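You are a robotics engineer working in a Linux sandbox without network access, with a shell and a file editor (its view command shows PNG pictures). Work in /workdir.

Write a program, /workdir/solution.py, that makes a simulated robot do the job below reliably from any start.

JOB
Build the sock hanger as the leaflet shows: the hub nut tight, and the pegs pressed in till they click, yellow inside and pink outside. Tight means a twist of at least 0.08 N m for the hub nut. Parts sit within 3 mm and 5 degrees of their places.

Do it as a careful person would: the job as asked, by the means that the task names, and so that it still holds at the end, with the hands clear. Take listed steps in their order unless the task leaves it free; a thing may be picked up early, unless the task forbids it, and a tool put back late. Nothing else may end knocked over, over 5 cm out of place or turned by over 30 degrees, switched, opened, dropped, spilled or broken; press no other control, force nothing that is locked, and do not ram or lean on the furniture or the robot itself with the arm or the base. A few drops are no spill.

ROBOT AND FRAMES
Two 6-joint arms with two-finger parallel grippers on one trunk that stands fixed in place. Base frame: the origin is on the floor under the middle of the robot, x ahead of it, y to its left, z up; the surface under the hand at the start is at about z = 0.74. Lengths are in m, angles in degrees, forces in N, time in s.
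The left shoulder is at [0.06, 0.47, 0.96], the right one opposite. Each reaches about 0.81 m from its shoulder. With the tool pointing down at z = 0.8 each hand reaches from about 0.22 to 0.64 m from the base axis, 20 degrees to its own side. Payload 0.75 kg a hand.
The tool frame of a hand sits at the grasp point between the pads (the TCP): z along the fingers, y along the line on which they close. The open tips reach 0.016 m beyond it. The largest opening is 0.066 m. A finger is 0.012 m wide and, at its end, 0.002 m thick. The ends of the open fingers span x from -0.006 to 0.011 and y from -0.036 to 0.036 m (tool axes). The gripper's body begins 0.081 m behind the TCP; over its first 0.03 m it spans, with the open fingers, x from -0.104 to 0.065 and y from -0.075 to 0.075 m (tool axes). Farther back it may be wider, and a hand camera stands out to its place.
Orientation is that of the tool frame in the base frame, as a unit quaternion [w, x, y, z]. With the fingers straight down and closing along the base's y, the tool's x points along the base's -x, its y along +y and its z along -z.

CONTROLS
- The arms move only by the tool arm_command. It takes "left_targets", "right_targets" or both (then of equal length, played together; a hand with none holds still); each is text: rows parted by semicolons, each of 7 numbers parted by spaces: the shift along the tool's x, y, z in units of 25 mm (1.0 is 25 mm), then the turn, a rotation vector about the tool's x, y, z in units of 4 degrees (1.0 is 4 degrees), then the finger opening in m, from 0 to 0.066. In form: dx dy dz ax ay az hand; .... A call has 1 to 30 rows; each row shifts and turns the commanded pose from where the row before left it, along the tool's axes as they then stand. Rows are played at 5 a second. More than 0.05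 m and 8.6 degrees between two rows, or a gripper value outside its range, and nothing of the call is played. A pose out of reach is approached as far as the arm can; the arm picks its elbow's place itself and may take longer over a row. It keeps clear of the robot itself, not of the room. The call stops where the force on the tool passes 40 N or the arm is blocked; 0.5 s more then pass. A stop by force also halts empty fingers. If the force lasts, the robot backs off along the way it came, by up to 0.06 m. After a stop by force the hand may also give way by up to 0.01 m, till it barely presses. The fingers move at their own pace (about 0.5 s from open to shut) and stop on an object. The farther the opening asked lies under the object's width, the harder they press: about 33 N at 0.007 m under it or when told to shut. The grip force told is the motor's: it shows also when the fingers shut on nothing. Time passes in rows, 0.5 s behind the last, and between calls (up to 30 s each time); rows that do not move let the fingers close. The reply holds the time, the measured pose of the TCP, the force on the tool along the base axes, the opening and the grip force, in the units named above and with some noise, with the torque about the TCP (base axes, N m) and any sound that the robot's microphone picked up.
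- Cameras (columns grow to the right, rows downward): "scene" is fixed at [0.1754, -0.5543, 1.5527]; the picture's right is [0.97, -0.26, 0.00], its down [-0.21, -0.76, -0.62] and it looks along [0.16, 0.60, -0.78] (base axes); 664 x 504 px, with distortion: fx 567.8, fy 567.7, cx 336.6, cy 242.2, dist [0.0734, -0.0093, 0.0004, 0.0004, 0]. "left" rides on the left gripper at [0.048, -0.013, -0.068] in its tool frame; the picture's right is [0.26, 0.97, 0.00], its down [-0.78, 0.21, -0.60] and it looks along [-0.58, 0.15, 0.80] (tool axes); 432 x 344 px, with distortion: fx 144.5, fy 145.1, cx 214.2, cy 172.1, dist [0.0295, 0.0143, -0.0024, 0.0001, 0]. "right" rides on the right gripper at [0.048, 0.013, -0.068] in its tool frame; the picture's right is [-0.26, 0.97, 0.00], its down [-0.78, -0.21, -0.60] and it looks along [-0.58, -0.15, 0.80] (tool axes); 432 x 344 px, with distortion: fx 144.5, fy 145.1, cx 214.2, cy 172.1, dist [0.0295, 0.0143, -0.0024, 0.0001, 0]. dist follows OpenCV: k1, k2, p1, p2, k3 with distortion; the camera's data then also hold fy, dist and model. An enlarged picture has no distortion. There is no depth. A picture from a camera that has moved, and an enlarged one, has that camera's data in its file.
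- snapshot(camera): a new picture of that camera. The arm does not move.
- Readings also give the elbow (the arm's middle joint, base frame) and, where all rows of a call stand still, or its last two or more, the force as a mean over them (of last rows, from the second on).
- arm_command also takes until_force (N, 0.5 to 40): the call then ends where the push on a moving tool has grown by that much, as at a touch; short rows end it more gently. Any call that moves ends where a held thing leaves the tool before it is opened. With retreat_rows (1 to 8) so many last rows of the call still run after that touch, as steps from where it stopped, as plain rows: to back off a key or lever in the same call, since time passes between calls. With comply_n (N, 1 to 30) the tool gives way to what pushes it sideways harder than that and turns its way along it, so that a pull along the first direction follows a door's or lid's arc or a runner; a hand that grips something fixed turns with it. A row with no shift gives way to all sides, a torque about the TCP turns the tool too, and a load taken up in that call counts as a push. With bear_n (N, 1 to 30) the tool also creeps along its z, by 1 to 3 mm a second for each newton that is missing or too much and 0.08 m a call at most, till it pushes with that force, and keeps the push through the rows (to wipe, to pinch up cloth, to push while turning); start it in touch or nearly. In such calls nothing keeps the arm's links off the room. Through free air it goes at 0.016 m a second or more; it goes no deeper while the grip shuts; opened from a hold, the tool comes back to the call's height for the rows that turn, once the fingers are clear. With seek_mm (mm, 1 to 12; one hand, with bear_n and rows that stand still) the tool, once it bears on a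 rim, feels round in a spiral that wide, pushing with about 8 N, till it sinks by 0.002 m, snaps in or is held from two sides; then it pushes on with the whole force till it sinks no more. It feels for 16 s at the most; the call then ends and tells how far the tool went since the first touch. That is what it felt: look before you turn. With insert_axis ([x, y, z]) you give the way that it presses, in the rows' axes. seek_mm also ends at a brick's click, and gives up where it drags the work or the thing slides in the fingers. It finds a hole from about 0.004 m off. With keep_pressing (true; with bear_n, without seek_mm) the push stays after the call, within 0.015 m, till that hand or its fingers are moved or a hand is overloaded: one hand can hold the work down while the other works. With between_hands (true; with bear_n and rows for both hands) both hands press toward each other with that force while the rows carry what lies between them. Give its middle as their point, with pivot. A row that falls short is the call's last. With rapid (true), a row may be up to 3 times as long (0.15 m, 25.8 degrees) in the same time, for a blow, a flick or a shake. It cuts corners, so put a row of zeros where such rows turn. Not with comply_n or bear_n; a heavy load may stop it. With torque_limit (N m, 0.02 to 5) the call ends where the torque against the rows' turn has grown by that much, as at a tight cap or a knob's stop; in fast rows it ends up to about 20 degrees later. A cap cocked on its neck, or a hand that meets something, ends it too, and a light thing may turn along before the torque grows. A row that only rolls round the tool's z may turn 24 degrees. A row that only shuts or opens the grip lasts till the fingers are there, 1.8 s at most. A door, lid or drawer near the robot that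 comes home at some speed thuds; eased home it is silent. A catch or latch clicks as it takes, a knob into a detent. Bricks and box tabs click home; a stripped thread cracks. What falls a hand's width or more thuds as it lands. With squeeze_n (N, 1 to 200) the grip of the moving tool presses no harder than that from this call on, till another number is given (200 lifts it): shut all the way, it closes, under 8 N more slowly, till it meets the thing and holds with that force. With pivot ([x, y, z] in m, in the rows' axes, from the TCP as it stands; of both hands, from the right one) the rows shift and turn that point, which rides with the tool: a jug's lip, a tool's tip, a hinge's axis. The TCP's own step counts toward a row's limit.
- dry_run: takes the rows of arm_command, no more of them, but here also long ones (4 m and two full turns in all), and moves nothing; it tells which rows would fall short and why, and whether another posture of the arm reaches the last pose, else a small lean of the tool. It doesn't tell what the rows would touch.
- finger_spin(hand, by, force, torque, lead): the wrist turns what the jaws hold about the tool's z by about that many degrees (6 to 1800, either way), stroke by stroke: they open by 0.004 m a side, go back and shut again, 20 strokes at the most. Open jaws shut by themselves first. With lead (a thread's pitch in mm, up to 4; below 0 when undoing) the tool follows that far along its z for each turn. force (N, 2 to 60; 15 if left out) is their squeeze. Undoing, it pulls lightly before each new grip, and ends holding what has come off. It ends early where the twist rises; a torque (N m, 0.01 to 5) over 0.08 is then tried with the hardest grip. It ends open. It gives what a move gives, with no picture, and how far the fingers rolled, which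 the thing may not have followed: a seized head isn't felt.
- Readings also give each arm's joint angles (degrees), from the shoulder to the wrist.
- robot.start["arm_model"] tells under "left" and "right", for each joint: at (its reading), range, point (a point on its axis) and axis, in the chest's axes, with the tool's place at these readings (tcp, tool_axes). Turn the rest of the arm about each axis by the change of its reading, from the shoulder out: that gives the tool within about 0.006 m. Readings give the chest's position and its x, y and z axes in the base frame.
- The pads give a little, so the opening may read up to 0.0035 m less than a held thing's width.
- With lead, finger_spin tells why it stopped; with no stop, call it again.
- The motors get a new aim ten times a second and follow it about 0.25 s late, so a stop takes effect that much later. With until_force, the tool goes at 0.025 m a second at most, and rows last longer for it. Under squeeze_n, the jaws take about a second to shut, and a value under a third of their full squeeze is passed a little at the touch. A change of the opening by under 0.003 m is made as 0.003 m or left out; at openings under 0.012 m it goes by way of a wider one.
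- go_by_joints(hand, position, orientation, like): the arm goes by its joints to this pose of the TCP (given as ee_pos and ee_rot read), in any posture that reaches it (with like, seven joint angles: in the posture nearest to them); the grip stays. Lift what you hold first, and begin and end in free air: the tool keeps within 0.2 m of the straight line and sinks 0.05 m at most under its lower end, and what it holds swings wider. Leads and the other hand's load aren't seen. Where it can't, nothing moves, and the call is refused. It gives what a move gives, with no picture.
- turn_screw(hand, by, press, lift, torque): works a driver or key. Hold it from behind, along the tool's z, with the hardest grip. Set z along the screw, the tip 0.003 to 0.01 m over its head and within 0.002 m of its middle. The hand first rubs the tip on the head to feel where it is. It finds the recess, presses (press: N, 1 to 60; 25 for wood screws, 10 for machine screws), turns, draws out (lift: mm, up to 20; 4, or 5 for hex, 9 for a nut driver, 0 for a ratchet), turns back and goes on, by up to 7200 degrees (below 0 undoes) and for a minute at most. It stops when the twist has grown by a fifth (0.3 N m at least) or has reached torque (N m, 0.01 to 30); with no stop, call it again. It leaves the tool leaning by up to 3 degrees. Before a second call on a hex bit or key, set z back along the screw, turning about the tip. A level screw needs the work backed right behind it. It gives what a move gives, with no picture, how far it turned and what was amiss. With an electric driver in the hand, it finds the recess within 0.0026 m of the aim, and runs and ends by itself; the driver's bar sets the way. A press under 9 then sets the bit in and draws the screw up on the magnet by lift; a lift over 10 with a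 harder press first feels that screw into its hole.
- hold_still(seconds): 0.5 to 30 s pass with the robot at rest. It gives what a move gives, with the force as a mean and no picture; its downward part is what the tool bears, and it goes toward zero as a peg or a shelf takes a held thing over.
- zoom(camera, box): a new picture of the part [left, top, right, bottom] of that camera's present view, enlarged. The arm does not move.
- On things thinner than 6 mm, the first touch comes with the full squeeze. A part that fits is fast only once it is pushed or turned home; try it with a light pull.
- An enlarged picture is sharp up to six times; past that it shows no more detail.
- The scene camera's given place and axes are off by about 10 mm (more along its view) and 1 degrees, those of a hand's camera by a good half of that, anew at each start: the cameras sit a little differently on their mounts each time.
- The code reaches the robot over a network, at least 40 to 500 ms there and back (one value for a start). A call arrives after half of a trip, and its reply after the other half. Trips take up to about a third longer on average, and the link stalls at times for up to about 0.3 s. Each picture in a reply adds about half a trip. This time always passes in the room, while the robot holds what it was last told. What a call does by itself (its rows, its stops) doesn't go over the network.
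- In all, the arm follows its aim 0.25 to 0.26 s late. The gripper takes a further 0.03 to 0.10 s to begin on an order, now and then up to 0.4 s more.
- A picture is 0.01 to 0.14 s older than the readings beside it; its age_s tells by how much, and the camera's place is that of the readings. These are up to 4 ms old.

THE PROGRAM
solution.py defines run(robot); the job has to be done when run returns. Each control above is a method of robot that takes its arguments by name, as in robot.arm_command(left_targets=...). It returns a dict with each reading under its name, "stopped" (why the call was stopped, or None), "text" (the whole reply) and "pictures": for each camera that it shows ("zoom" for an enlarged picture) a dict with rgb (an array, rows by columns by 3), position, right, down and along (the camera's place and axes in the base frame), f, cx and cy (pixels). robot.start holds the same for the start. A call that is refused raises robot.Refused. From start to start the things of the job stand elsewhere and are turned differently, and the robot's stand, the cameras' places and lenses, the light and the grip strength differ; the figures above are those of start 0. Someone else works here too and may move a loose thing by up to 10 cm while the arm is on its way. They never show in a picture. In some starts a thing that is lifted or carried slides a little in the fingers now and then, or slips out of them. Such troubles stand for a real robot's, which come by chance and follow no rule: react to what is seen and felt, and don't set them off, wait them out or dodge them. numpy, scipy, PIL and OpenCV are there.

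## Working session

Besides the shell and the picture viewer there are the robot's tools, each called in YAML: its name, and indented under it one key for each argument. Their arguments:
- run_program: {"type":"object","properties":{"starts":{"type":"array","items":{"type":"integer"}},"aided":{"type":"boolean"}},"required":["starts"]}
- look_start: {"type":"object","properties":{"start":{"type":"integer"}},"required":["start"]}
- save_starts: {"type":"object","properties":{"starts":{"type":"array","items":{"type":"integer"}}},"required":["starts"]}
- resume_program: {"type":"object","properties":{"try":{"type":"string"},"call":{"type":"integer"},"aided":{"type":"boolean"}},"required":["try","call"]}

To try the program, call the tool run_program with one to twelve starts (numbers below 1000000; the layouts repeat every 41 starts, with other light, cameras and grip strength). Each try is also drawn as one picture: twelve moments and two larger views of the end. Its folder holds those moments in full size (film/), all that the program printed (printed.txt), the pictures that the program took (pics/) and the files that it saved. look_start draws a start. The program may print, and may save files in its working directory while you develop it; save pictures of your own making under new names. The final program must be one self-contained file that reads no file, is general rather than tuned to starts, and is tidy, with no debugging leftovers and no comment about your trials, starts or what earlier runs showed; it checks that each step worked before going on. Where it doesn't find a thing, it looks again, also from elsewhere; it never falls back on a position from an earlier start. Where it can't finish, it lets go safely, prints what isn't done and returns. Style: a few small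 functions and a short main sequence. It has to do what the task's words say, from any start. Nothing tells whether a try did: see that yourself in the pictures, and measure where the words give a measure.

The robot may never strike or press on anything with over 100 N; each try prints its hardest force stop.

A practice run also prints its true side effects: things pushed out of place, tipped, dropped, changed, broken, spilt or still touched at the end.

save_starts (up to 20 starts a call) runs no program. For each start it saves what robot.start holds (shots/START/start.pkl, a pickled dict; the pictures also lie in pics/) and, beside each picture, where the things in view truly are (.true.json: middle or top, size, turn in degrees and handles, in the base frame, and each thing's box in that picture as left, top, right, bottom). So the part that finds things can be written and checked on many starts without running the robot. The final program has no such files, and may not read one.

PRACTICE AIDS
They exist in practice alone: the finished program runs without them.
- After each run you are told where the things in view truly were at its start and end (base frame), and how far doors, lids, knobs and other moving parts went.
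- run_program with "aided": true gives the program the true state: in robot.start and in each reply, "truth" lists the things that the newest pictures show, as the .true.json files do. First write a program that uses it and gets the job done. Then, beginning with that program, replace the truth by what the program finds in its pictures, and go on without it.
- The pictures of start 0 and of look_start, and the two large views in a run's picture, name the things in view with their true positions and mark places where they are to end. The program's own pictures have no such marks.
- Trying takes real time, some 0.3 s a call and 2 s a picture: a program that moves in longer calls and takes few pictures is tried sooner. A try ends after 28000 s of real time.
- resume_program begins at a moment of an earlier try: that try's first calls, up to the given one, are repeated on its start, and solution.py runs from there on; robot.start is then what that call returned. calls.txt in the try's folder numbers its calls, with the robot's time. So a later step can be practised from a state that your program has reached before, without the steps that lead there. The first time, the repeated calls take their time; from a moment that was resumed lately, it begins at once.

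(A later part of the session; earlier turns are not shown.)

```bash
cd /workdir; cat src/c_hand.py src/d_things.py
```

```text
# ---------------------------------------------------------------- hands

ON_AXIS = pose(3.6)
TIP = ON_AXIS @ pose(z=16, lean=(180, 0, 0))
BODY = np.array([(x, y, 97) for x in np.linspace(-104, 65, 5) for y in np.linspace(-75, 75, 5)] + [(48, 0, 72)])
TABLE, STAND = 740., 245.
STIFFNESS = 200e3


class Hand:
    """One arm. Its poses are those of the hand frame, corrected for the tilt that its readings miss."""
    reply = None

    def __init__(self, robot, side):
        self.robot, self.side, self.sign = robot, side, 1 if side == 'left' else -1
        self.shoulder = np.array([60., 470 * self.sign, 960])
        self.gap, self.tilt, self.wood = 66, np.eye(3), None
        self.held, self.origin, self.clicked = None, None, False
        data = robot.start['pictures'][side]
        self.f, self.centre = data['f'], np.array([data['cx'], data['cy']])
        self.size = np.array(data['rgb'].shape[1::-1])
        Hand.reply = robot.start
        self.camera = inv(self.at()) @ frame(np.c_[data['right'], data['down'], data['along']],
                                             1000 * np.array(data['position']))

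    def call(self, name, **arguments):
        try:
            return getattr(self.robot, name)(**arguments)
        except self.robot.Refused as refusal:
            raise Trouble(f'the robot refused a call ({refusal})')

    def read(self, name):
        return np.array(Hand.reply[f'{self.side}_{name}'])

    def width(self):
        return 1000 * float(self.read('finger_gap'))

    def load(self):
        return self.read('contact_force')[2]

    def bearing(self, T):
        return heading(T[:3, 3] - self.shoulder)

    def distance(self, points):
        return norm(np.asarray(points)[..., :2] - self.shoulder[:2], axis=-1)

    def toil(self, points, spread=0):
        """How hard it is to work straight down within this distance of these places."""
        return (abs(self.distance(points) - 420) + spread - 125).clip(0) + (STAND + spread - points[..., 0]).clip(0)

    def roll(self, T):
        return wrap(yaw_of(T) - self.bearing(T) - 180)

    def skew(self, T):
        Z = rot([0, 0, self.bearing(T)])
        return Z @ self.tilt @ Z.T

    def at(self):
        T = frame(Rotation.from_quat(np.roll(self.read('ee_rot'), -1)).as_matrix(), 1000 * self.read('ee_pos'))
        return frame(self.skew(T) @ T[:3, :3], T[:3, 3]) @ TIP

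    def as_read(self, T):
        tool = T @ inv(TIP)
        tool[:3, :3] = self.skew(tool).T @ tool[:3, :3]
        return tool

    def straighten(self, T):
        """Learns the hand's tilt from a thing that lies flat on the table, and returns that thing's pose anew."""
        before = self.at()
        Z = rot([0, 0, self.bearing(before)])
        self.tilt = Z.T @ rot(-lean_of(T)) @ Z @ self.tilt
        return level(self.at() @ inv(before) @ T)

    def stretch(self, T):
        """How far the arm has to reach out for this pose; it ends at 606 and gets unsteady before that."""
        x, y, z = carried(self.as_read(T), [0, 0, -200]) - self.shoulder
        return max(norm([x, y, z]), 302 + norm([np.hypot(x, y) - 302, min(z - 47, 0)]))

    def leaned(self, T, lean):
        """The pose with its wrist tipped toward the shoulder or, for a negative lean, away from the robot's stand."""
        return frame(rot(rot([0, 0, self.bearing(T) * (lean > 0)]) @ [0, -lean, 0]) @ T[:3, :3], T[:3, 3])

    def viewpoint(self, T, distance):
        """A pose that has this place in view. The hand leans to keep the arm bent, and to look past the robot's stand."""
        far, near = np.clip((self.distance(T[:3, 3]) - 530) / 7, 0, 45), np.clip((330 - T[0, 3]) / 4, 0, 30)
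        return self.leaned(pose(*T[:2, 3], TABLE, self.bearing(T)), far - near) @ pose(-60, 0, distance + 1.3 * far, 180)

    def strained(self, force):
        """The pose to ask for so that the soft joints press straight down by this much more."""
        T = self.at()
        for joint in (1000 * self.read('elbow'), self.shoulder):
            bend = np.degrees(np.cross(T[:3, 3] - joint, [0, 0, -force]) / STIFFNESS)
            T = pose(*joint, lean=bend) @ pose(*-joint) @ T
        return T

    def rows(self, goals, step, swing=8):
        """Steps in the tool's own axes that lead through the goals; the wrist rolls the way that avoids its stop."""
        poses = [self.at()]
        for goal in goals:
            start = poses[-1]
            turn = np.clip(self.roll(goal), -172, 172) + self.bearing(goal) - self.roll(start) - self.bearing(start)
            tip = lean_of(goal) - lean_of(start)
            n = int(np.ceil(max(1, norm((goal - start)[:3, 3]) / step, (abs(turn) + norm(tip)) / swing)))
            poses += [pose(*(start + t * (goal - start))[:3, 3], yaw_of(start) + t * turn, lean_of(start) + t * tip)
                      for t in np.arange(1, n + 1) / n]
        tools = [self.as_read(T) for T in poses]
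        return [six(inv(a) @ b) for a, b in zip(tools, tools[1:])]

    def targets(self, rows):
        return {f'{self.side}_targets': ';'.join(
            ' '.join(f'{v:.4f}' for v in (*row[:3] / 25, *row[3:] / 4, self.gap / 1000)) for row in rows)}

    def can_reach(self, T):
        return 'every row is in reach' in self.call('dry_run', **self.targets(self.rows([T], 999, 90)))['text']

    def play(self, rows, **options):
        """False if the call was stopped."""
        for i in range(0, len(rows), 30):
            Hand.reply = self.call('arm_command', **self.targets(rows[i:i + 30]), **options)
            self.clicked |= 'snap' in Hand.reply['text']
            if Hand.reply['stopped']:
                return False
        return True

    def move(self, *goals, step=30):
        return self.play(self.rows(goals, step))

    def travel(self, goal, clear=125):
        """Goes to the goal over the tops of the things on the table."""
        for _ in range(3):
            ends = [self.at(), goal]
            over = [raised(T, max(0, TABLE + clear - T[2, 3])) for T in ends]
            over = [pose(*rot([0, 0, self.bearing(T)]) @ [min(0, 570 - self.stretch(T)), 0, 0]) @ T for T in over]
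            if self.move(*over * int(norm((ends[1] - ends[0])[:2, 3]) > 25), goal):
                return
        raise Trouble(f'the {self.side} arm is blocked')

    def land(self, goal, rise=16):
        """Comes down on the goal, always from the same side, so that the joints' friction acts alike each time."""
        aside = pose(*rot([0, 0, self.bearing(goal)]) @ [3, 7, rise + 2])
        self.move(aside @ goal, raised(goal, rise), goal, step=4)

    def press(self, force):
        """Presses down until a click is heard or the force is reached."""
        for _ in range(int(force / 2) + 2):
            if self.clicked or self.load() > force or not self.move(self.strained(min(3, 38 - self.load())), step=4):
                return

    def unload(self):
        for _ in range(4):
            if self.load() > 3:
                self.move(self.strained(-.8 * self.load()), step=5)

    def lift(self, height):
        """Takes up the joints' friction first, so that the hand rises straight."""
        self.unload()
        start = self.at()
        for _ in range(5):
            if self.at()[2, 3] < start[2, 3] + .7:
                self.move(self.strained(-3), step=5)
        self.move(raised(start, min(height, 14)), step=4)
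        if height > 14:
            self.move(raised(start, height), step=12)

    def grip(self, gap):
        self.gap = gap
        self.play([np.zeros(6)] * 2)

    def let_go(self, rise):
        self.unload()
        self.grip(min(66, self.width() + 18))
        self.held = None
        self.lift(rise)

    def look(self, points=None):
        """A picture enlarged to these points, or the whole view, taken once the hand is at rest."""
        for _ in range(8):
            before, Hand.reply = self.at(), self.call('hold_still', seconds=.5)
            if norm((self.at() - before)[:3, 3]) < 1.5:
                break
        corners = np.r_[0, 0, self.size]
        if points is not None:
            X = carried(inv(self.at() @ self.camera), points)
            at = (self.centre + self.f * X[:, :2] / X[:, 2:].clip(10)).clip(0, self.size)
            half = self.size * np.clip((np.ptp(at, axis=0) / self.size).max(), .17, 1) / 2
            middle = ((at.min(0) + at.max(0)) / 2).clip(half, self.size - half)
            corners = np.r_[middle - half, middle + half]
        reply = self.call('zoom', camera=self.side, box=[int(round(v)) for v in corners])
        Hand.reply = {**Hand.reply, **reply}
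        picture = Picture(reply['pictures']['zoom'], self.at() @ self.camera, self.wood)
        self.wood = picture.wood
        return picture

    def blockers(self):
        held = [(self.held.shape, self.at() @ self.held.place)] if self.held else []
        return [(fingers(self.width(), 70), self.at())] + held

    def find_fingers(self):
        """Measures where the camera really sits, from the outline of the fingers. False if they do not show."""
        self.grip(62)
        picture = self.look(carried(self.at(), box(-20, 20, 50, -10, 20)))
        picture.image = picture.image.max(2, keepdims=True).repeat(3, 2).clip(75, 135) * 2
        T, match = fit(picture, [Part(fingers(self.width(), 30))], [self.at()], reach=22, give=[0, 0, 0, 300, 300, 300])
        found = match > .35 and norm((T - self.at())[:3, 3]) < 25
        if found:
            self.camera = inv(T) @ picture.eye
        return found

    def find_held(self, picture):
        """Measures how the held part sits between the fingers."""
        held, here = self.held, self.at()
        for reach in (0, 8):
            T, held.match = fit(picture, [Part(held.shape)], [here @ held.place], self.blockers()[:1], reach,
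                                held.give, here @ held.home, 100)
            if held.match > .8:
                break
        if held.match > .45:
            held.place = inv(here) @ T


# ---------------------------------------------------------------- things

FLAT, FREE, NEARBY, GRIPPED = [0, 0, 0, 200, 200, 0], [0, 0, 0, 3, 3, 0], [0, 0, 8, 4, 4, 0], [0, 20, 0, 30, 1, 30]
SWINGS, SCREWED = [2e3] * 5 + [0], [2e3, 2e3, 0, 2e3, 2e3, 2e3]
STANDS, SNAPPED = [60, 60, 600, 60, 60, 2], [600, 600, 600, 60, 60, 2]
SPINE = np.array([(x, 0, 8) for x in range(0, 111, 10)])


def turns(step, span=360):
    return [pose(yaw=yaw) for yaw in range(0, span, step)]


class Thing:
    """A model that lies on the table, and where it was seen last."""
    give, least, enough = FLAT, .48, 150

    def __init__(self, name, parts, colour=None, area=0, turns=()):
        self.name, self.parts, self.colour, self.area = name, parts, colour, area
        self.searches = [(35, turns), (110, turns)]
        self.pose, self.match, self.seen_by, self.beside = None, 0., None, []

    def where(self, part):
        return self.pose @ part.in_model()

    def outline(self, margin=0, part=None):
        points = np.vstack([carried(self.where(p), p.shape.points[::2]) for p in ([part] if part else self.parts)])
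        return np.vstack([points + shift for shift in ring(margin, 0, n=4)]) if margin else points

    def pegs(self, colours=tuple(PEGS)):
        return [part for part in self.parts if part.shape.colour in colours]

    def possible(self, T):
        return abs(T[2, 3] - TABLE) < 40 and norm(lean_of(T)) < 16

    def refit(self, hand, picture, reach=0, moves=(pose(),), give=FLAT, least=0):
        """Moves the model to where the picture shows it. False if it does not show there."""
        guesses, places = [self.pose @ move for move in moves], [part.place for part in self.parts]
        T, self.match = fit(picture, self.parts, guesses, hand.blockers() + self.beside, reach, give, None, self.enough)
        if self.match < max(least, self.least) or not self.possible(T):
            for part, place in zip(self.parts, places):
                part.place = place
            return False
        self.pose = hand.straighten(T) if give is FREE else level(T)
        return True

    def focus(self, hand, picture, part, reach=0):
        """Refits to a close picture of this part."""
        return self.refit(hand, picture, reach)

    def search(self, hand):
        """Looks for the thing round its last place, then closely. False if it is not there."""
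        picture = hand.look(self.outline(120))
        found = any(self.refit(hand, picture, reach, moves, self.give, .6) for reach, moves in self.searches)
        return found and self.confirm(hand, hand.look(self.outline(12)))

    def confirm(self, hand, picture):
        return self.refit(hand, picture, give=self.give, least=.55)


class Arm(Thing):
    """A loose arm. Its two ends look nearly alike."""
    least, enough = .55, 220

    def __init__(self, hanger):
        super().__init__('arm', [Part(ARM, pose(-55))], 'teal', 2300, turns(12, 180))
        self.beside, self.seated = [(ARM, hanger.where(arm)) for arm in hanger.arms], hanger.spokes()

    def possible(self, T):
        return super().possible(T) and gap_to(carried(T @ pose(-55), SPINE), self.seated).mean() > 18

    def confirm(self, hand, picture):
        return self.refit(hand, picture, moves=turns(180), least=.6)


class Hanger(Thing):
    """The hub with all that has been put on it."""
    give = FREE

    def __init__(self):
        super().__init__('hub', [Part(HUB)], 'white', 7500, turns(12))

    @property
    def arms(self):
        return [part for part in self.parts if part.shape is ARM]

    @property
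    def handle(self):
        """The part by which it is carried: the nut once that is on, else the hub."""
        return next((part for part in self.parts if part.shape is NUT), self.parts[0])

    def free_seats(self):
        return [seat for seat in SEATS if not any(arm.home is seat for arm in self.arms)]

    def free_arms(self, colour):
        return [arm for arm in self.arms if not any(peg.parent is arm for peg in self.pegs([colour]))]

    def swings(self):
        return np.array([yaw_of(inv(arm.home) @ arm.place) for arm in self.arms])

    def spokes(self):
        return np.reshape([carried(self.where(arm), SPINE) for arm in self.arms], (-1, 3))

    def refit(self, hand, picture, reach=0, moves=(pose(),), give=FLAT, least=0):
        before, places = self.pose, [part.place for part in self.parts]
        if len(moves) > 1:
            guesses = [before @ move for move in moves]
            self.pose, reach = level(fit(picture, self.parts, guesses, hand.blockers(), reach, FLAT, None, self.enough)[0]), 0
            self.find_hook(picture)
            self.find_swings(picture)
        if super().refit(hand, picture, reach, give=give, least=least):
            return True
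        self.pose = before
        for part, place in zip(self.parts, places):
            part.place = place
        return False

    def focus(self, hand, picture, part, reach=0):
        """An arm that bears a peg is fitted on its own, as a close picture of its end shows little of the hub."""
        arm = part.parent or part
        pegs = [peg for peg in self.pegs() if peg.parent is arm]
        if not pegs:
            return self.refit(hand, picture, reach)
        end, stem = arm.place @ HOLES['pink'], Part(ARM, inv(HOLES['pink']))
        branch = Thing('arm', [stem] + [Part(peg.shape, peg.home @ pose(yaw=yaw_of(peg.place)), SNAPPED, stem) for peg in pegs])
        branch.pose = self.pose @ end
        branch.beside = [(other.shape, self.where(other)) for other in self.parts if other not in [arm] + pegs]
        found = branch.refit(hand, picture, reach, give=NEARBY)
        self.pose, self.match = level(branch.pose @ inv(end)), branch.match
        return found

    def find_hook(self, picture):
        hook = np.array([(x, 0, 3) for x in range(50, 90, 5)] + [(x, y, 3) for x, y in HOOK[1:]])
        turned = np.array([carried(self.pose @ pose(yaw=yaw), hook) for yaw in range(360)])
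        shares = gaussian_filter1d(picture.sample(picture.masks['white'], turned).mean(1), 1.5, mode='wrap')
        if shares.max() > .3:
            self.pose = self.pose @ pose(yaw=shares.argmax())

    def find_swings(self, picture):
        coloured = picture.masks['teal'] | picture.masks['peg']
        strip = np.array([[(x, y, 15.5) for x in range(20, 116, 4)] for y in (-4, 0, 4)])
        for arm in self.arms:
            places = [arm.place] + [arm.home @ pose(yaw=swing) for swing in range(-16, 17, 2)]
            shares = [picture.sample(coloured, carried(self.pose @ place, strip)).mean() for place in places]
            if max(shares) > shares[0] + .1:
                arm.place = places[np.argmax(shares)]


class Board(Thing):
    """The board with the pegs that still stand in it."""
    give = FREE

    def __init__(self):
        pegs = [Part(PEGS['yellow'], raised(slot, BOARD_TOP), STANDS) for slot in SLOTS]
        super().__init__('peg board', [Part(PLATE)] + pegs, 'peg', 1e5, turns(10))
        self.searches.insert(0, (25, turns(360)))

    def confirm(self, hand, picture):
        """Makes sure that the model is no row of slots off, and tells the pegs' colours."""
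        rows = [pose(x, y) for x in (0, -50, 50) for y in (0, -46, 46)]
        if not self.refit(hand, picture, 0, rows, FREE, .6):
            return False
        for peg in self.pegs():
            top = carried(self.where(peg), box(-2, 2, 4, 52, 62))[None]
            shares = {colour: picture.sample(picture.masks[colour], top).mean() for colour in PEGS}
            if max(shares.values()) > .5:
                peg.shape = PEGS[max(shares, key=shares.get)]
        return True
```

```bash
cd /workdir; cat src/e_table.py src/f_handling.py
```

```text
# ---------------------------------------------------------------- the table

CELL = 5
GRID = np.stack(np.meshgrid(np.arange(150, 850, CELL), np.arange(-600, 700, CELL), [TABLE + 8], indexing='ij'), -1)[:, :, 0]


def disc(diameter):
    return cv2.getStructuringElement(cv2.MORPH_ELLIPSE, (diameter // CELL | 1,) * 2)


def cheapest(cost):
    return GRID[np.unravel_index(cost.argmin(), cost.shape)]


def cell_of(T):
    return tuple(((T[:2, 3] - GRID[0, 0, :2]) / CELL).round().astype(int).clip(0, np.array(GRID.shape[:2]) - 1))


class Table:
    """The two hands and what they know of the table: its free top, the patches of colour on it, and the things."""

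    def __init__(self, robot):
        self.hands = self.left, self.right = Hand(robot, 'left'), Hand(robot, 'right')
        self.hanger, self.board = Hanger(), Board()
        self.nut = Thing('nut', [Part(NUT)], 'white', 5000, turns(360))
        self.patches, self.top, self.room = [], {}, None

    def park(self, hand):
        rest = pose(290, 450 * hand.sign, 1000, 180)
        if norm((hand.at() - rest)[:3, 3]) > 50:
            hand.travel(rest, 150)

    def use(self, hand):
        for other in self.hands:
            if other is not hand:
                self.park(other)
        return hand

    def survey(self, hands, shift=0):
        """Charts the table from three places a hand. What is not wood and wider than any part is no free table top."""
        self.patches = []
        for hand in hands:
            self.top[hand] = np.zeros(GRID.shape[:2], bool)
            self.use(hand).gap = 0 if hand.held else 66
            for x, y, lean in ((320, 260, -14), (350, 210, 10), (400, 170, 30)):
                hand.travel(pose(x, (y + shift) * hand.sign, 1030, 180 - 15 * hand.sign, (0, -lean, 0)))
                self.top[hand] |= self.chart(hand.look())

    def chart(self, picture):
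        wood = np.pad(picture.sample(~np.any(list(picture.masks.values()), 0), GRID) > .5, 15).astype(np.uint8)
        top = cv2.morphologyEx(cv2.morphologyEx(wood, cv2.MORPH_OPEN, disc(15)), cv2.MORPH_CLOSE, disc(125))[15:-15, 15:-15] > 0
        for colour, height in (('white', 0), ('teal', 0), ('peg', 45)):
            coloured = picture.sample(picture.masks[colour], GRID + (0, 0, height)) > .5
            count, labels = cv2.connectedComponents((top & coloured).astype(np.uint8))
            self.patches += [(colour, GRID[labels == k]) for k in range(1, count) if (labels == k).sum() > 30]
        return top

    def cells(self, colour):
        return [cells for c, cells in self.patches if c == colour]

    def measure_room(self):
        """How far each cell is from the leaflet, the robot's stand and the sides of the area that the parts lie in."""
        parts = np.vstack([self.loose_arms(), self.plate(), self.hanger.outline(), self.nut.outline()])
        low, high = parts.min(0) - 55, parts.max(0) + 55
        top = np.any(list(self.top.values()), 0) & (GRID[..., :2] > low[:2]).all(2) & (GRID[..., 1] < high[1])
        top |= gap_to(GRID, parts) < 15
        self.room = gap_to(GRID, GRID[~top])

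    def pegs(self):
        return np.reshape([thing.where(peg)[:3, 3] for thing in (self.board, self.hanger) for peg in thing.pegs()], (-1, 3))

    def plate(self):
        return carried(self.board.pose, [(x, y, 0) for x in range(-72, 73, 12) for y in range(-91, 92, 13)])

    def loose_arms(self):
        """The teal cells that do not belong to the hanger."""
        patches = [cells[gap_to(cells, self.hanger.spokes()) > 26] for cells in self.cells('teal')]
        return np.vstack([cells for cells in patches if len(cells) > 30] + [np.zeros((0, 3))])

    def clutter(self, thing):
        """Points of all that is in the way of this thing, but for the loose arms."""
        loose = [self.hanger] + [self.nut] * (self.hanger.handle.shape is not NUT)
        return np.vstack([self.plate()] + [other.outline() for other in loose if other is not thing])

    def crowding(self, thing, radius):
        """For each cell: the cost of having less room than this round the thing."""
        room = np.minimum(self.room, gap_to(GRID, self.clutter(thing)))
        return 3 * (radius - room).clip(0) + .1 * (radius + 30 - room).clip(0)

    def spots(self, thing, cost):
        """For many turns of the thing: the cheapest place at which it lies clear of all else, as its cost and pose."""
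        arms, outline, spots = self.loose_arms(), thing.outline(), []
        if isinstance(thing, Arm):
            arms = arms[gap_to(arms, outline) > 25]
        gap = gap_to(GRID, np.vstack([self.clutter(thing), arms]))
        touching = (20 * (20 - gap).clip(0) + (40 - gap).clip(0)).astype(np.float32)
        for turn in turns(10):
            footprint = np.zeros((71, 71), np.uint8)
            footprint[tuple((carried(turn @ inv(thing.pose), outline)[:, :2].T / CELL + 35.5).astype(int))] = 1
            total = cost + cv2.dilate(touching, footprint)
            spots.append((total.min(), pose(*cheapest(total)[:2], thing.pose[2, 3]) @ turn))
        return spots

    def candidates(self, thing):
        """The places of the patches that may be the thing, the most likely first."""
        patches = self.cells(thing.colour)
        if thing is self.board and patches:
            patches = [np.vstack(patches)] + patches
        if thing is self.nut:
            patches = [cells for cells in patches if gap_to(cells, self.hanger.outline()).mean() > 22]
        patches.sort(key=lambda cells: abs(np.log(len(cells) * CELL ** 2 / thing.area)))
        return [pose(*np.median(cells, 0)[:2], TABLE) for cells in patches]

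    def inspect(self, thing, place, hand=None):
        """Goes to look for the thing round this place."""
        if hand is None or hand.distance(place[:3, 3]) > 760:
            hand = min(self.hands, key=lambda hand: hand.distance(place[:3, 3]))
        before, thing.pose = thing.pose, place
        self.use(hand).gap = 0 if hand.held else 66
        for _ in range(3):
            place = thing.pose
            hand.travel(hand.viewpoint(place, 150 + 8 * min(len(thing.parts) - 1, 8)))
            found = thing.search(hand)
            if norm((thing.pose - place)[:2, 3]) < 45:
                break
        thing.pose, thing.seen_by = (thing.pose, hand) if found else (before, None)
        return found

    def find(self, thing, hand=None, afresh=False):
        """Unless the thing's place is sure, looks where it was last, then wherever a fresh survey suggests."""
        if thing.seen_by and hand in (thing.seen_by, None) and not afresh:
            return
        if thing.pose is not None and self.inspect(thing, thing.pose, hand):
            return
        for shift in (0, -70, 70):
            if thing.pose is not None or shift:
                self.survey(self.hands, shift)
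            tried = np.zeros((0, 3))
            for place in self.candidates(thing):
                if len(tried) < 4 and gap_to(place[:3, 3], tried) > 50:
                    tried = np.vstack([tried, place[:3, 3]])
                    if self.inspect(thing, place, hand):
                        return
        raise Trouble(f'the {thing.name} is not to be seen')


# ---------------------------------------------------------------- handling

class Hold:
    """How a kind of part is taken: the width that the fingers read, the height that clears it, and the grips."""

    def __init__(self, width, hover, grips):
        self.width, self.hover, self.grips = width, hover, grips


AROUND = range(0, 360, 20)
HOLDS = {ARM: Hold(10.9, 22, [pose(38, 0, 3.5, 180), pose(38, 0, 3.5), pose(75, 0, 3.5, 180), pose(75, 0, 3.5)]),
         HUB: Hold(10.2, 20, [pose(0, 0, 19.5, yaw) for yaw in AROUND]),
         NUT: Hold(29.7, 20, [pose(0, 0, 9, yaw) for yaw in AROUND]),
         **{peg: Hold(10.9, 60, [pose(0, 0, 10, 180) @ pose(lean=(0, pitch, 0)) for pitch in (0, 7, -7, 14, -14, 20, -20)])
            for peg in PEGS.values()}}
LEANS = (0, 8, 16, 24, 32, 40, 46, -10, -20, -30)


def effort(hand, T, pegs):
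    """0 for an easy pose of the hand, more for an awkward one, and infinite if it is out of reach or collides."""
    stretch, body = hand.stretch(T), carried(T, BODY)
    if stretch > 590 or body[:, 2].min() < TABLE + 15 or (gap_to(body[body[:, 2] < TABLE + 84], pegs) < 30).any():
        return np.inf
    roll, cramped = abs(hand.roll(T)), max(0, STAND - carried(T, [0, 0, 70])[0], 240 - hand.distance(T[:3, 3]))
    return max(0, stretch - 552) ** 2 / 25 + 3 * max(0, roll - 165) + roll / 100 + 2 * cramped + norm(lean_of(T)) / 2


def plan(table, hands, start, grips, goals, leans=(0,)):
    """The easiest way to move a part from its start to one of the goals, each given with its cost.

    Returns the cost, the hand, its pose in the part's frame and the number of the goal, or None.
    """
    options, pegs = [], table.pegs()
    for hand, grip, lean in itertools.product(hands, grips, leans):
        T = hand.leaned(start @ grip @ pose(z=6), lean) @ pose(z=-6)
        T = raised(T, 14 * abs(T[2, 1]))
        cost, grip = effort(hand, T, pegs) + 60 * abs(T[2, 1]), inv(start) @ T
        if cost < np.inf and abs(T[2, 1]) < .4:
            costs = np.array([cost + extra + effort(hand, goal @ grip, pegs) for extra, goal in goals])
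            options.append((costs.min(), hand, grip, costs))
    for cost, hand, grip, costs in sorted(options, key=lambda option: option[0])[:20]:
        if cost < np.inf and table.use(hand).can_reach(start @ grip):
            for k in costs.argsort()[:3]:
                if costs[k] < np.inf and hand.can_reach(goals[k][1] @ grip):
                    return costs[k], hand, grip, k
    return None


def hover(hand, thing, part, grip, height):
    """Comes down on the grip, which is given in the part's frame, and looks twice on the way."""
    def goal(height):
        return raised(level(thing.where(part)) @ grip, height)

    hand.travel(goal(height + 35))
    if thing.refit(hand, hand.look(thing.outline(45, part)), 20, give=thing.give):
        hand.land(goal(height))
        if thing.focus(hand, hand.look(thing.outline(30, part)), part, 6):
            return hand.land(goal(0), rise=height)
    raise Trouble(f'the {thing.name} is not where it was')


def approach(hand, thing, part, grip):
    """Brings the open fingers down round the part and shuts them."""
    hold = HOLDS[part.shape]
    hand.gap = hold.width + 19
    hover(hand, thing, part, grip, hold.hover)
    hand.grip(0)
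    if abs(hand.width() - hold.width) > 3.5:
        hand.let_go(hold.hover + 20)
        raise Trouble(f'the fingers missed the {thing.name}')


def take(hand, thing, part, grip):
    approach(hand, thing, part, grip)
    hand.held = Part(part.shape, inv(grip), GRIPPED)
    hand.origin, thing.seen_by = level(thing.where(part)), None
    hand.held.place = inv(hand.at()) @ hand.origin
    hand.lift(HOLDS[part.shape].hover + 25)
    check_held(hand)


def check_held(hand):
    if abs(hand.width() - HOLDS[hand.held.shape].width) > 3.5:
        hand.held = None
        raise Trouble('a part slipped out of the fingers')


def put(hand, goal):
    """Sets the held part down on the table."""
    goal = pose(*goal[:2, 3], hand.origin[2, 3], yaw_of(goal)) @ inv(hand.held.home)
    hand.travel(raised(goal, 25))
    check_held(hand)
    for depth in (0, 4, 8, 12):
        hand.move(raised(goal, -depth), step=4)
        if hand.at()[2, 3] > goal[2, 3] - depth + 3:
            break
    hand.let_go(40)


def bring(table, thing, part, spots):
    """Moves the thing to one of the spots or, if neither hand can, between the hands, from where the other one can."""
    free, radius = [hand for hand in table.hands if not hand.held], norm(thing.outline() - thing.pose[:3, 3], axis=1).max()
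    between = np.maximum(*(hand.toil(GRID) for hand in table.hands)) + table.crowding(thing, radius)
    for spots in (spots, table.spots(thing, between)):
        goals = [(cost, spot @ part.place) for cost, spot in spots if cost < min(cost for cost, _ in spots) + 40]
        choice = plan(table, free, thing.where(part), HOLDS[part.shape].grips, goals, LEANS)
        if choice:
            _, hand, grip, k = choice
            table.find(thing, hand)
            take(table.use(hand), thing, part, grip)
            thing.pose = goals[k][1] @ inv(part.place)
            return put(hand, goals[k][1])
    raise Trouble(f'the {thing.name} is out of reach')


def compare(hand, hanger, part):
    """The held part's offset from its seat, from one picture of both."""
    check_held(hand)
    toward = pose(*hanger.where(part)[:3, 3], yaw_of(hand.at()))
    picture = hand.look(carried(toward, box(-45, 75, 55, 0, 20)))
    hand.find_held(picture)
    if not hanger.focus(hand, picture, part):
        raise Trouble('the hanger is not where it was')
    return six(inv(hanger.where(part)) @ hand.at() @ hand.held.place)[:3]


def insert(hand, hanger, part, contact):
    """Lowers the held part till it has entered its seat, which it first meets at the height of contact."""
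    def goal(height):
        return raised(level(hanger.where(part)), contact + height) @ inv(hand.held.place)

    for nudge in [(0, 0, 0)] * 2 + list(ring(1, 0, n=4)):
        hand.travel(goal(45))
        check_held(hand)
        if not hanger.refit(hand, hand.look(hanger.outline(30)), 25, give=FREE):
            raise Trouble('the hanger is not where it was')
        compare(hand, hanger, part)
        hand.land(goal(12))
        compare(hand, hanger, part)
        hand.land(pose(*nudge) @ goal(-4), rise=22)
        offset = compare(hand, hanger, part)
        if offset[2] > contact - 2.5 and norm(offset[:2]) < 2:
            hand.press(hand.load() + 4)
            offset = compare(hand, hanger, part)
        if offset[2] < contact - 2 and norm(offset[:2]) < 3.5:
            return offset[2]
        hand.lift(14)
    raise Trouble('a part does not go into its seat')


def leave(table, hand, part):
    """Lets go of the held part, and counts it to the hanger unless a fresh look shows its seat empty."""
    hanger = table.hanger
    hand.let_go(HOLDS[part.shape].hover + 20)
    hanger.parts.append(part)
    table.find(hanger, hand, afresh=True)
    if part.match < .3:
        hanger.parts.remove(part)
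        raise Trouble('a part did not stay in its seat')
```

```bash
cd /workdir; cat src/g_job.py; cat dev/log.py; cat dev/res.py; cat dev/s1.py; cat dev/o.py
```

```text
# ---------------------------------------------------------------- the job

def persist(step, table, *arguments, tries=8):
    """Repeats a step that runs into trouble, until so many tries have added no part to the hanger."""
    setbacks = []
    while True:
        try:
            if setbacks:
                start_over(table)
            return step(table, *arguments)
        except Trouble as trouble:
            setbacks.append(len(table.hanger.parts))
            if setbacks.count(setbacks[-1]) == tries:
                raise
            print(f'{trouble}; trying again')


def start_over(table):
    """Doubts all places, and puts back what is held unless it is a peg."""
    for thing in (table.hanger, table.board, table.nut):
        thing.seen_by = None
    for hand in table.hands:
        if hand.held:
            hand.lift(50)
            if hand.held.shape.colour not in PEGS:
                put(hand, hand.origin)


def look_round(table):
    """Finds the cameras' places, the hands' tilt, the parts and the free room."""
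    for hand in table.hands:
        for y in (200, 330, 80):
            table.use(hand).travel(pose(340, y * hand.sign, 960, 180))
            if hand.find_fingers():
                break
        else:
            raise Trouble(f'the {hand.side} camera does not show its fingers')
    table.survey(table.hands[::-1])
    table.find(table.hanger, table.left)
    table.find(table.board, table.right)
    table.survey(table.hands[::-1])
    table.find(table.nut)
    table.measure_room()


def place_hub(table):
    """Brings the hub to where the left hand reaches all its pins and the arms have room."""
    def roll(T):
        return max(abs(hand.roll(T @ seat @ HOLDS[ARM].grips[0])) for seat in hanger.free_seats())

    hand, hanger = table.left, table.hanger
    for moves in range(4):
        table.find(hanger, hand if hand.distance(hanger.pose[:3, 3]) < 600 else None)
        table.survey([hand])
        cost = 2 * hand.toil(GRID, 65) + table.crowding(hanger, 160)
        spots = table.spots(hanger, cost + .1 * (160 - gap_to(GRID, table.loose_arms())).clip(0))
        spots = [spot for spot in spots if roll(spot[1]) < 160]
        gain = cost[cell_of(hanger.pose)] - cost[cell_of(min(spots, key=lambda spot: spot[0])[1])]
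        if moves == 3 or (gain < (90 if hanger.arms or moves else 50) and roll(hanger.pose) < 168):
            return
        bring(table, hanger, hanger.handle, spots)


def fetch(table, thing, grips, goals):
    """Takes the thing with the left hand from straight above, after bringing it nearer if need be.

    Returns the number of the goal that this grip suits best.
    """
    hand, part = table.left, thing.parts[0]
    for _ in range(4):
        choice = plan(table, [hand], thing.where(part), grips, goals)
        if choice and hand.stretch(thing.where(part) @ choice[2]) < 575:
            table.find(thing, hand)
            take(hand, thing, part, choice[2])
            return choice[3]
        cost = 2 * hand.toil(GRID, 35) + table.crowding(thing, 65) + .05 * norm(GRID - thing.pose[:3, 3], axis=2)
        bring(table, thing, part, [spot for spot in table.spots(thing, cost) if abs(hand.roll(spot[1])) > 40])
        table.find(thing, hand)
    raise Trouble(f'the {thing.name} does not get within reach')


def find_arm(table):
    """A loose arm: first those that lie in the hanger's way, then those that are easiest to reach."""
    arm = Arm(table.hanger)
    for shift in (0, -70, 70):
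        if shift:
            table.survey(table.hands[::-1], shift)
        cells = table.loose_arms()
        for _ in range(4):
            if len(cells):
                away = norm(cells[:, :2] - table.hanger.pose[:2, 3], axis=1).clip(0, 170)
                around = norm(cells - cells[(away + .05 * table.left.distance(cells)).argmin()], axis=1) < 70
                if table.inspect(arm, pose(*cells[around].mean(0)[:2], TABLE), table.left):
                    return arm
                cells = cells[~around]
    raise Trouble('no loose arm is to be seen')


def seat_arm(table):
    hand, hanger = table.left, table.hanger
    place_hub(table)
    arm, others, seats = find_arm(table), table.loose_arms(), hanger.free_seats()
    others = others[gap_to(others, carried(arm.where(arm.parts[0]), SPINE)) > 30]
    goals = [(5 * max(0, 40 - gap_to(carried(hanger.pose @ seat, SPINE), others).min()), hanger.pose @ seat) for seat in seats]
    part = Part(ARM, seats[fetch(table, arm, HOLDS[ARM].grips[:1], goals)], SWINGS)
    height = insert(hand, hanger, part, 10.2)
    hand.move(raised(hand.at(), -1.5 - height), step=2.5)
    if compare(hand, hanger, part)[2] > 2.5:
        raise Trouble('the arm does not go down on its pin')
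    leave(table, hand, part)


def seat_arms(table):
    while table.hanger.free_seats():
        seat_arm(table)


def screw(hand, angle, force, **options):
    """Turns the held nut clockwise while pressing on it. False if the turn was stopped."""
    n = int(np.ceil(angle / 22.5))
    return hand.play([np.zeros(6)] * 4 + [np.r_[np.zeros(5), angle / n]] * n, bear_n=force, **options)


def start_nut(table):
    """Sets the nut on the post, where its thread catches."""
    hand, hanger = table.left, table.hanger
    if hanger.handle.shape is NUT:
        return
    table.find(hanger, hand)
    table.find(table.nut)
    table.patches = []
    grips = [grip @ ON_AXIS for grip in HOLDS[NUT].grips]
    fetch(table, table.nut, grips, [(0, hanger.pose @ pose(0, 0, NUT_HOME, yaw)) for yaw in AROUND])
    yaw = hand.bearing(hanger.pose) + 180 - yaw_of(hanger.pose @ inv(hand.held.home))
    part = Part(NUT, pose(0, 0, NUT_HOME, yaw), SCREWED)
    part.place = raised(part.home, insert(hand, hanger, part, 13.7))
    screw(hand, 150, 8)
    leave(table, hand, part)


def tighten_nut(table):
    """Screws the nut down until the hanger, pressed hard on the table, turns along with it."""
    hand, hanger = table.left, table.hanger
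    nut = hanger.handle
    for _ in range(16):
        table.find(hanger, hand)
        yaw = hand.bearing(hanger.pose) + 180 + 150 - yaw_of(hanger.where(nut))
        approach(hand, hanger, nut, pose(yaw=yaw) @ HOLDS[NUT].grips[0] @ ON_AXIS)
        before, height = yaw_of(hanger.pose), nut.place[2, 3] - NUT_HOME
        turned = screw(hand, 300, 14, torque_limit=.12)
        twist, roll = hand.read('ft_torque')[2], hand.roll(hand.at())
        hand.let_go(30)
        table.find(hanger, hand, afresh=True)
        print('  stroke', turned, round(roll), round(height, 1), round(nut.place[2, 3] - NUT_HOME, 1), twist, round(wrap(yaw_of(hanger.pose) - before)))
        if height < 1.2 and (not turned or abs(wrap(yaw_of(hanger.pose) - before)) > 25):
            nut.give, nut.place = None, nut.home
            return
    raise Trouble('the nut does not get tight')


def choose_site(table):
    """The hand that is to set the pegs, and how well each place suits it for the hanger."""
    options, turning = [], 3 * np.minimum(*(hand.toil(GRID) for hand in table.hands)) + table.crowding(table.hanger, 165)
    for hand in table.hands:
        site = turning + .3 * hand.toil(GRID, 90) + 2 * (hand.distance(GRID) - 610).clip(0)
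        options.append((site.min() + 2 * max(0, hand.distance(table.pegs()).max() - 560), hand, site))
    return min(options, key=lambda option: option[0])[1:]


def turn_hanger(table, hand, site, colour):
    """Sets the hanger down at the site, turned so that its empty holes of this colour are easy to reach."""
    hanger = table.hanger
    grips = [arm.home @ HOLES[colour] @ HOLDS[PEGS[colour]].grips[0] for arm in hanger.free_arms(colour)]
    spots = [(cost + 4 * sum(min(40, effort(hand, spot @ grip, np.zeros((0, 3)))) for grip in grips), spot)
             for cost, spot in table.spots(hanger, site)]
    bring(table, hanger, hanger.handle, spots)


def fetch_peg(table, hand, site, colour):
    """Takes the nearest peg of this colour, with a grip that suits one of the empty holes."""
    hanger, board = table.hanger, table.board
    for moves in range(4):
        table.find(hanger, hand if hand.distance(hanger.pose[:3, 3]) < 620 else None)
        table.find(board, hand)
        pegs = [peg for peg in board.pegs([colour]) if not peg.match < .35]
        if not pegs:
            raise Trouble(f'no {colour} peg is left in the board')
        peg = min(pegs, key=lambda peg: hand.distance(board.where(peg)[:3, 3]))
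        goals = [(0, hanger.where(arm) @ HOLES[colour]) for arm in hanger.free_arms(colour)]
        flips = [pose(), pose(yaw=180)]
        choices = [plan(table, [hand], level(board.where(peg)) @ flip, HOLDS[peg.shape].grips, goals) for flip in flips]
        costs = [choice[0] if choice else np.inf for choice in choices]
        if min(costs) < 25 + 40 * moves:
            k = np.argmin(costs)
            peg.home, peg.place = peg.home @ flips[k], peg.place @ flips[k]
            take(hand, board, peg, choices[k][2])
            board.parts.remove(peg)
            board.seen_by = hand
            return
        turn_hanger(table, hand, site, colour)
    raise Trouble(f'no {colour} peg and hole are within reach')


def set_peg(table, hand, site, colour):
    hanger = table.hanger
    if not hand.held:
        fetch_peg(table, hand, site, colour)
    table.find(hanger, hand)
    parts = [Part(PEGS[colour], HOLES[colour], SNAPPED, arm) for arm in hanger.free_arms(colour)]
    choice = plan(table, [hand], hand.at() @ hand.held.home, [inv(hand.held.home)], [(0, hanger.where(part)) for part in parts])
    if not choice:
        return turn_hanger(table, hand, site, colour)
    part = parts[choice[3]]
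    hand.clicked = False
    insert(hand, hanger, part, 9.8)
    hand.press(36)
    print('  peg', colour, hand.clicked, hand.load())
    if not hand.clicked:
        raise Trouble('a peg did not click')
    leave(table, hand, part)


def set_pegs(table, hand, site, colour):
    for _ in range(12):
        if not table.hanger.free_arms(colour):
            return
        set_peg(table, hand, site, colour)
    raise Trouble(f'the holes for the {colour} pegs stay out of reach')


def align_arms(table):
    """Pushes each arm that has swung aside back to the middle of its slot, by closing a finger on one of its pegs."""
    hanger = table.hanger
    for pushes in range(24):
        table.find(hanger, afresh=True)
        arm, swing = max(zip(hanger.arms, hanger.swings()), key=lambda entry: abs(entry[1]))
        if abs(swing) < .9 + pushes / 30:
            return
        back = pose(yaw=-np.clip(swing, -9, 9))
        grips = [back @ pose(x, -2 * np.sign(swing), 68, yaw) for x in (110, 55) for yaw in (180, 0)]
        choice = plan(table, table.hands, hanger.where(arm), grips, [(0, hanger.where(arm))], LEANS[:4])
        if not choice:
            raise Trouble('an arm that has swung aside is out of reach')
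        _, hand, grip, _ = choice
        table.find(hanger, hand)
        hand.gap = 66
        hover(table.use(hand), hanger, arm, grip, 26)
        hand.grip(16)
        hand.grip(66)
        hand.lift(36)
    raise Trouble('the arms do not stay in line')


def withdraw(table):
    for hand in table.hands:
        try:
            if hand.held:
                hand.lift(50)
                put(hand, hand.origin)
            table.park(hand)
        except Trouble as trouble:
            print(f'The {hand.side} hand did not withdraw: {trouble}.')


def run(robot):
    table = Table(robot)
    try:
        persist(look_round, table, tries=2)
        persist(seat_arms, table)
        persist(start_nut, table)
        persist(tighten_nut, table)
        hand, site = choose_site(table)
        persist(set_pegs, table, hand, site, 'yellow')
        persist(set_pegs, table, hand, site, 'pink')
        persist(align_arms, table)
    except Trouble as trouble:
        print(f'Not finished: {trouble}.')
    withdraw(table)


def _wrap(name, after=None):
    f = globals()[name]
    def g(*a, **k):
        r = f(*a, **k)
        if after: print(' ', name, 'f%d t%.0f' % (len(FILM), Hand.reply['clock']), *after(r, *a))
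        return r
    globals()[name] = g
_wrap('compare', lambda r, h, H, *a: (r, 'q%.2f %.2f' % (h.held.match, H.match), 'F%.0f' % h.load(), six(inv(h.held.home) @ h.held.place)[[0, 2, 4]]))
_wrap('take', lambda r, h, th, p, g: (h.side, th.name, th.where(p)[:3, 3], 'q%.2f gap %.1f' % (th.match, h.width()), 'lean %.0f' % norm(lean_of(g)), six(inv(h.held.home) @ h.held.place)[:3]))
_wrap('put', lambda r, h, g: (g[:3, 3], round(yaw_of(g))))
_wrap('leave', lambda r, t, h, p: ('q%.2f part %.2f' % (t.hanger.match, p.match), six(inv(p.home) @ p.place)))
_wrap('choose_site', lambda r, t: (r[0].side, cheapest(r[1])))
_wrap('hover', lambda r, h, th, p, g, ht: (h.side, th.name, 'q%.2f' % th.match, 'lean %.0f' % norm(lean_of(g)), 'stretch %.0f' % h.stretch(h.at()), 'off', six(inv(level(th.where(p)) @ g) @ h.at())[:3], *([g[:3, 3], th.swings()] if ht == 26 else [])))
_st = Hand.straighten
def _s(self, T):
    if norm(lean_of(T)) > 2.5: print('   tilt', self.side, 'f%d' % len(FILM), lean_of(T)[:2], six(frame(self.tilt, [0, 0, 0]))[3:5])
    return _st(self, T)
Hand.straighten = _s
def _save(name):
    f = globals()[name]
    def g(table, *a):
        hs = [dict((k, v) for k, v in h.__dict__.items() if k != 'robot') for h in table.hands]
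        STATES.append((name, NCALL[0], pack(table), a and (a[0].side, a[1].astype(np.float16), a[2]))); print('==', name, 'call', NCALL[0], 't%.0f' % Hand.reply['clock'])
        return f(table, *a)
    globals()[name] = g
STATES, NCALL = [], [0]
def _shapes(): return dict(hub=HUB, arm=ARM, nut=NUT, plate=PLATE, **PEGS)
def pack(table):
    name = {id(v): k for k, v in _shapes().items()}
    def parts(t): return [(name[id(p.shape)], p.home.copy(), p.give, t.parts.index(p.parent) if p.parent else None, p.place.copy()) for p in t.parts]
    return dict(hands=[dict(camera=h.camera, tilt=h.tilt, wood=h.wood, gap=h.gap) for h in table.hands], room=table.room, patches=list(table.patches),
                things=[(t.pose, parts(t)) for t in (table.hanger, table.board, table.nut)])
def unpack(robot, d):
    table = Table(robot); table.room, table.patches = d['room'], d['patches']
    for h, v in zip(table.hands, d['hands']): h.__dict__.update(v)
    for t, (T, parts) in zip((table.hanger, table.board, table.nut), d['things']):
        t.pose, t.parts = T, []
        for n, home, give, parent, place in parts:
            if n in HOLES and parent is not None: home, give, place = HOLES[n], SNAPPED, place if norm((place - HOLES[n])[:3, 3]) < 3 else HOLES[n]
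            if n == 'arm': home = min(SEATS, key=lambda s: norm(s - home))
            t.parts.append(Part(_shapes()[n], home, give, None if parent is None else t.parts[parent])); t.parts[-1].place = place
    return table
for _n in ('seat_arm', 'start_nut', 'tighten_nut', 'set_peg', 'align_arms'): _save(_n)
_ins = Table.inspect
def _i(self, thing, place, hand=None):
    r = _ins(self, thing, place, hand)
    print(' inspect', thing.name, 'f%d t%.0f' % (len(FILM), Hand.reply['clock']), place[:2, 3], r, 'q%.2f' % thing.match, *((thing.seen_by.side, thing.pose[:3, 3], round(yaw_of(thing.pose))) if r else ()), thing.swings() if thing.name == 'hub' and thing.arms else '')
    return r
Table.inspect = _i
_mr = Table.measure_room
def _m(self):
    _mr(self); im = np.dstack([self.room.clip(0, 200).astype(np.uint8)] * 3)
    for c, v in (('white', (255, 0, 0)), ('teal', (0, 255, 255)), ('peg', (255, 255, 0))):
        for cells in self.cells(c): i = ((cells[:, :2] - GRID[0, 0, :2]) / CELL).astype(int); im[i[:, 0], i[:, 1]] = v
    FILM.append(cv2.imencode('.jpg', cv2.resize(im[::-1, ::-1], (432, 344), interpolation=0))[1]); print('tilts', [np.degrees(Rotation.from_matrix(h.tilt).as_rotvec()) for h in self.hands])
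Table.measure_room = _m
#!/usr/bin/env python
"""res.py RUN CALL [experiment file]: builds a solution that goes on from the state saved at that call"""
import sys, glob, pickle, base64, zlib, os
run=f'/workdir/runs/{sys.argv[1]}'
S=pickle.load(open(run+'/states.pkl','rb')); name,call,d,a=[s for s in S if s[1]==int(sys.argv[2])][0]
code=f'''
import pickle, base64, zlib
SAVED = pickle.loads(zlib.decompress(base64.b64decode({base64.b64encode(zlib.compress(pickle.dumps((name,d,a))))!r})))
NCALL[0] = {call}
'''
code+=open(sys.argv[3]).read() if len(sys.argv)>3 else '''
def run(robot):
    name, d, a = SAVED; table = unpack(robot, d); hanger = table.hanger
    try:
        persist(seat_arms, table); persist(start_nut, table)
        if name in ('seat_arm', 'start_nut', 'tighten_nut'): persist(tighten_nut, table)
        hand, site = choose_site(table)
        if a: hand = getattr(table, a[0]); site = a[1].astype(float) if a[1].ndim == 2 else site
        for colour in HOLES: persist(set_pegs, table, hand, site, colour)
        persist(align_arms, table)
    except Trouble as trouble: print(f'Not finished: {trouble}.')
    withdraw(table)
'''
open('/workdir/dev/tmp.py','w').write(open('/workdir/dev/log.py').read()+code); os.system('cd /workdir && ./build.sh dev/tmp.py'); print(os.path.basename(run), name, call)
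import pickle,time,sys
src=open('solution.py').read().split('# ================================================================ development only')[0]
exec(src); FILM=[]; np.set_printoptions(precision=1, suppress=True, linewidth=220)
class R:
    class Refused(Exception): pass
    start=pickle.load(open('shots/16/start.pkl','rb'))
    def dry_run(s,**k): return {'text':'every row is in reach'}
def load(run,k):
    S=pickle.load(open(f'runs/{run}/states.pkl','rb')); s=S[k] if isinstance(k,int) else [x for x in S if x[0]==k][0]
    return unpack(R(),s[2]),s
Table.find=lambda *a,**k:None; Table.survey=lambda *a,**k:None; Table.use=lambda s,h:h
def take(h,th,p,g): print('   take',h.side,th.name,th.pose[:2,3],round(yaw_of(th.pose)),'lean',round(norm(lean_of(g))))
def put(h,g): print('   put',g[:2,3],round(yaw_of(g)))
if __name__=='__main__':
  for n in (0,1,13,26,30,34):
    t,s=load(f'034_start{n}',0); t0=time.time(); print(n,t.hanger.pose[:2,3]); place_hub(t); print('  %.1fs'%(time.time()-t0))
  for n in (1,13,34):
    t,s=load(f'034_start{n}','set_peg'); t0=time.time(); h,site=choose_site(t); print(n,h.side,cheapest(site))
    for c in HOLES: turn_hanger(t,h,site,c)
    print('  %.1fs'%(time.time()-t0))
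import glob,json,pickle,time,sys
for f in sorted(glob.glob('/workdir/src/[a-y]_*.py')): exec(open(f).read())
from PIL import Image
np.set_printoptions(precision=1, suppress=True, linewidth=220)
def loadpic(f):
    d=json.load(open(f.replace('.png','.json')));d['rgb']=np.array(Image.open(f).convert('RGB'))
    eye=frame(np.c_[d['right'],d['down'],d['along']],1000*np.array(d['position']));return d,eye
def pics(run):
    P=pickle.load(open(f'/workdir/runs/{run}/pics.pkl','rb'))
    for d in P: d['rgb']=cv2.imdecode(d['rgb'],1)
    return P
class Fake:
    def __init__(s,d): s.d=d;s.held=None;s.wood=d['wood']
    def at(s): return s.d['at']
    def width(s): return s.d['gap']
    def straighten(s,T): print('  lean',lean_of(T));return level(T)
    blockers=Hand.blockers
def picture(d):
    p=Picture(d,d['eye'],d['wood']);p.rgb=d['rgb'];return p
run=None
exec(open('/workdir/src/z_debug.py').read().split('_pinit')[0])
def show(n=4):
    o=[cv2.imdecode(a,1) for a in FILM];n=min(n,len(o));o+=[o[0]*0]*(-len(o)%n);cv2.imwrite('/workdir/dev/a.png',np.vstack([np.hstack(o[i:i+n]) for i in range(0,len(o),n)])[:,:,::-1])
_fit=fit
def fit(picture, parts, guesses, blockers=(), *a, **kw):
    T, q = _fit(picture, parts, guesses, blockers, *a, **kw)
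    draw(picture, [(p.shape, T @ p.in_model(), (255, 0, 0)) for p in parts] + [(m, P, (0, 0, 255)) for m, P in blockers], 'q%.2f' % q)
    return T, q
```

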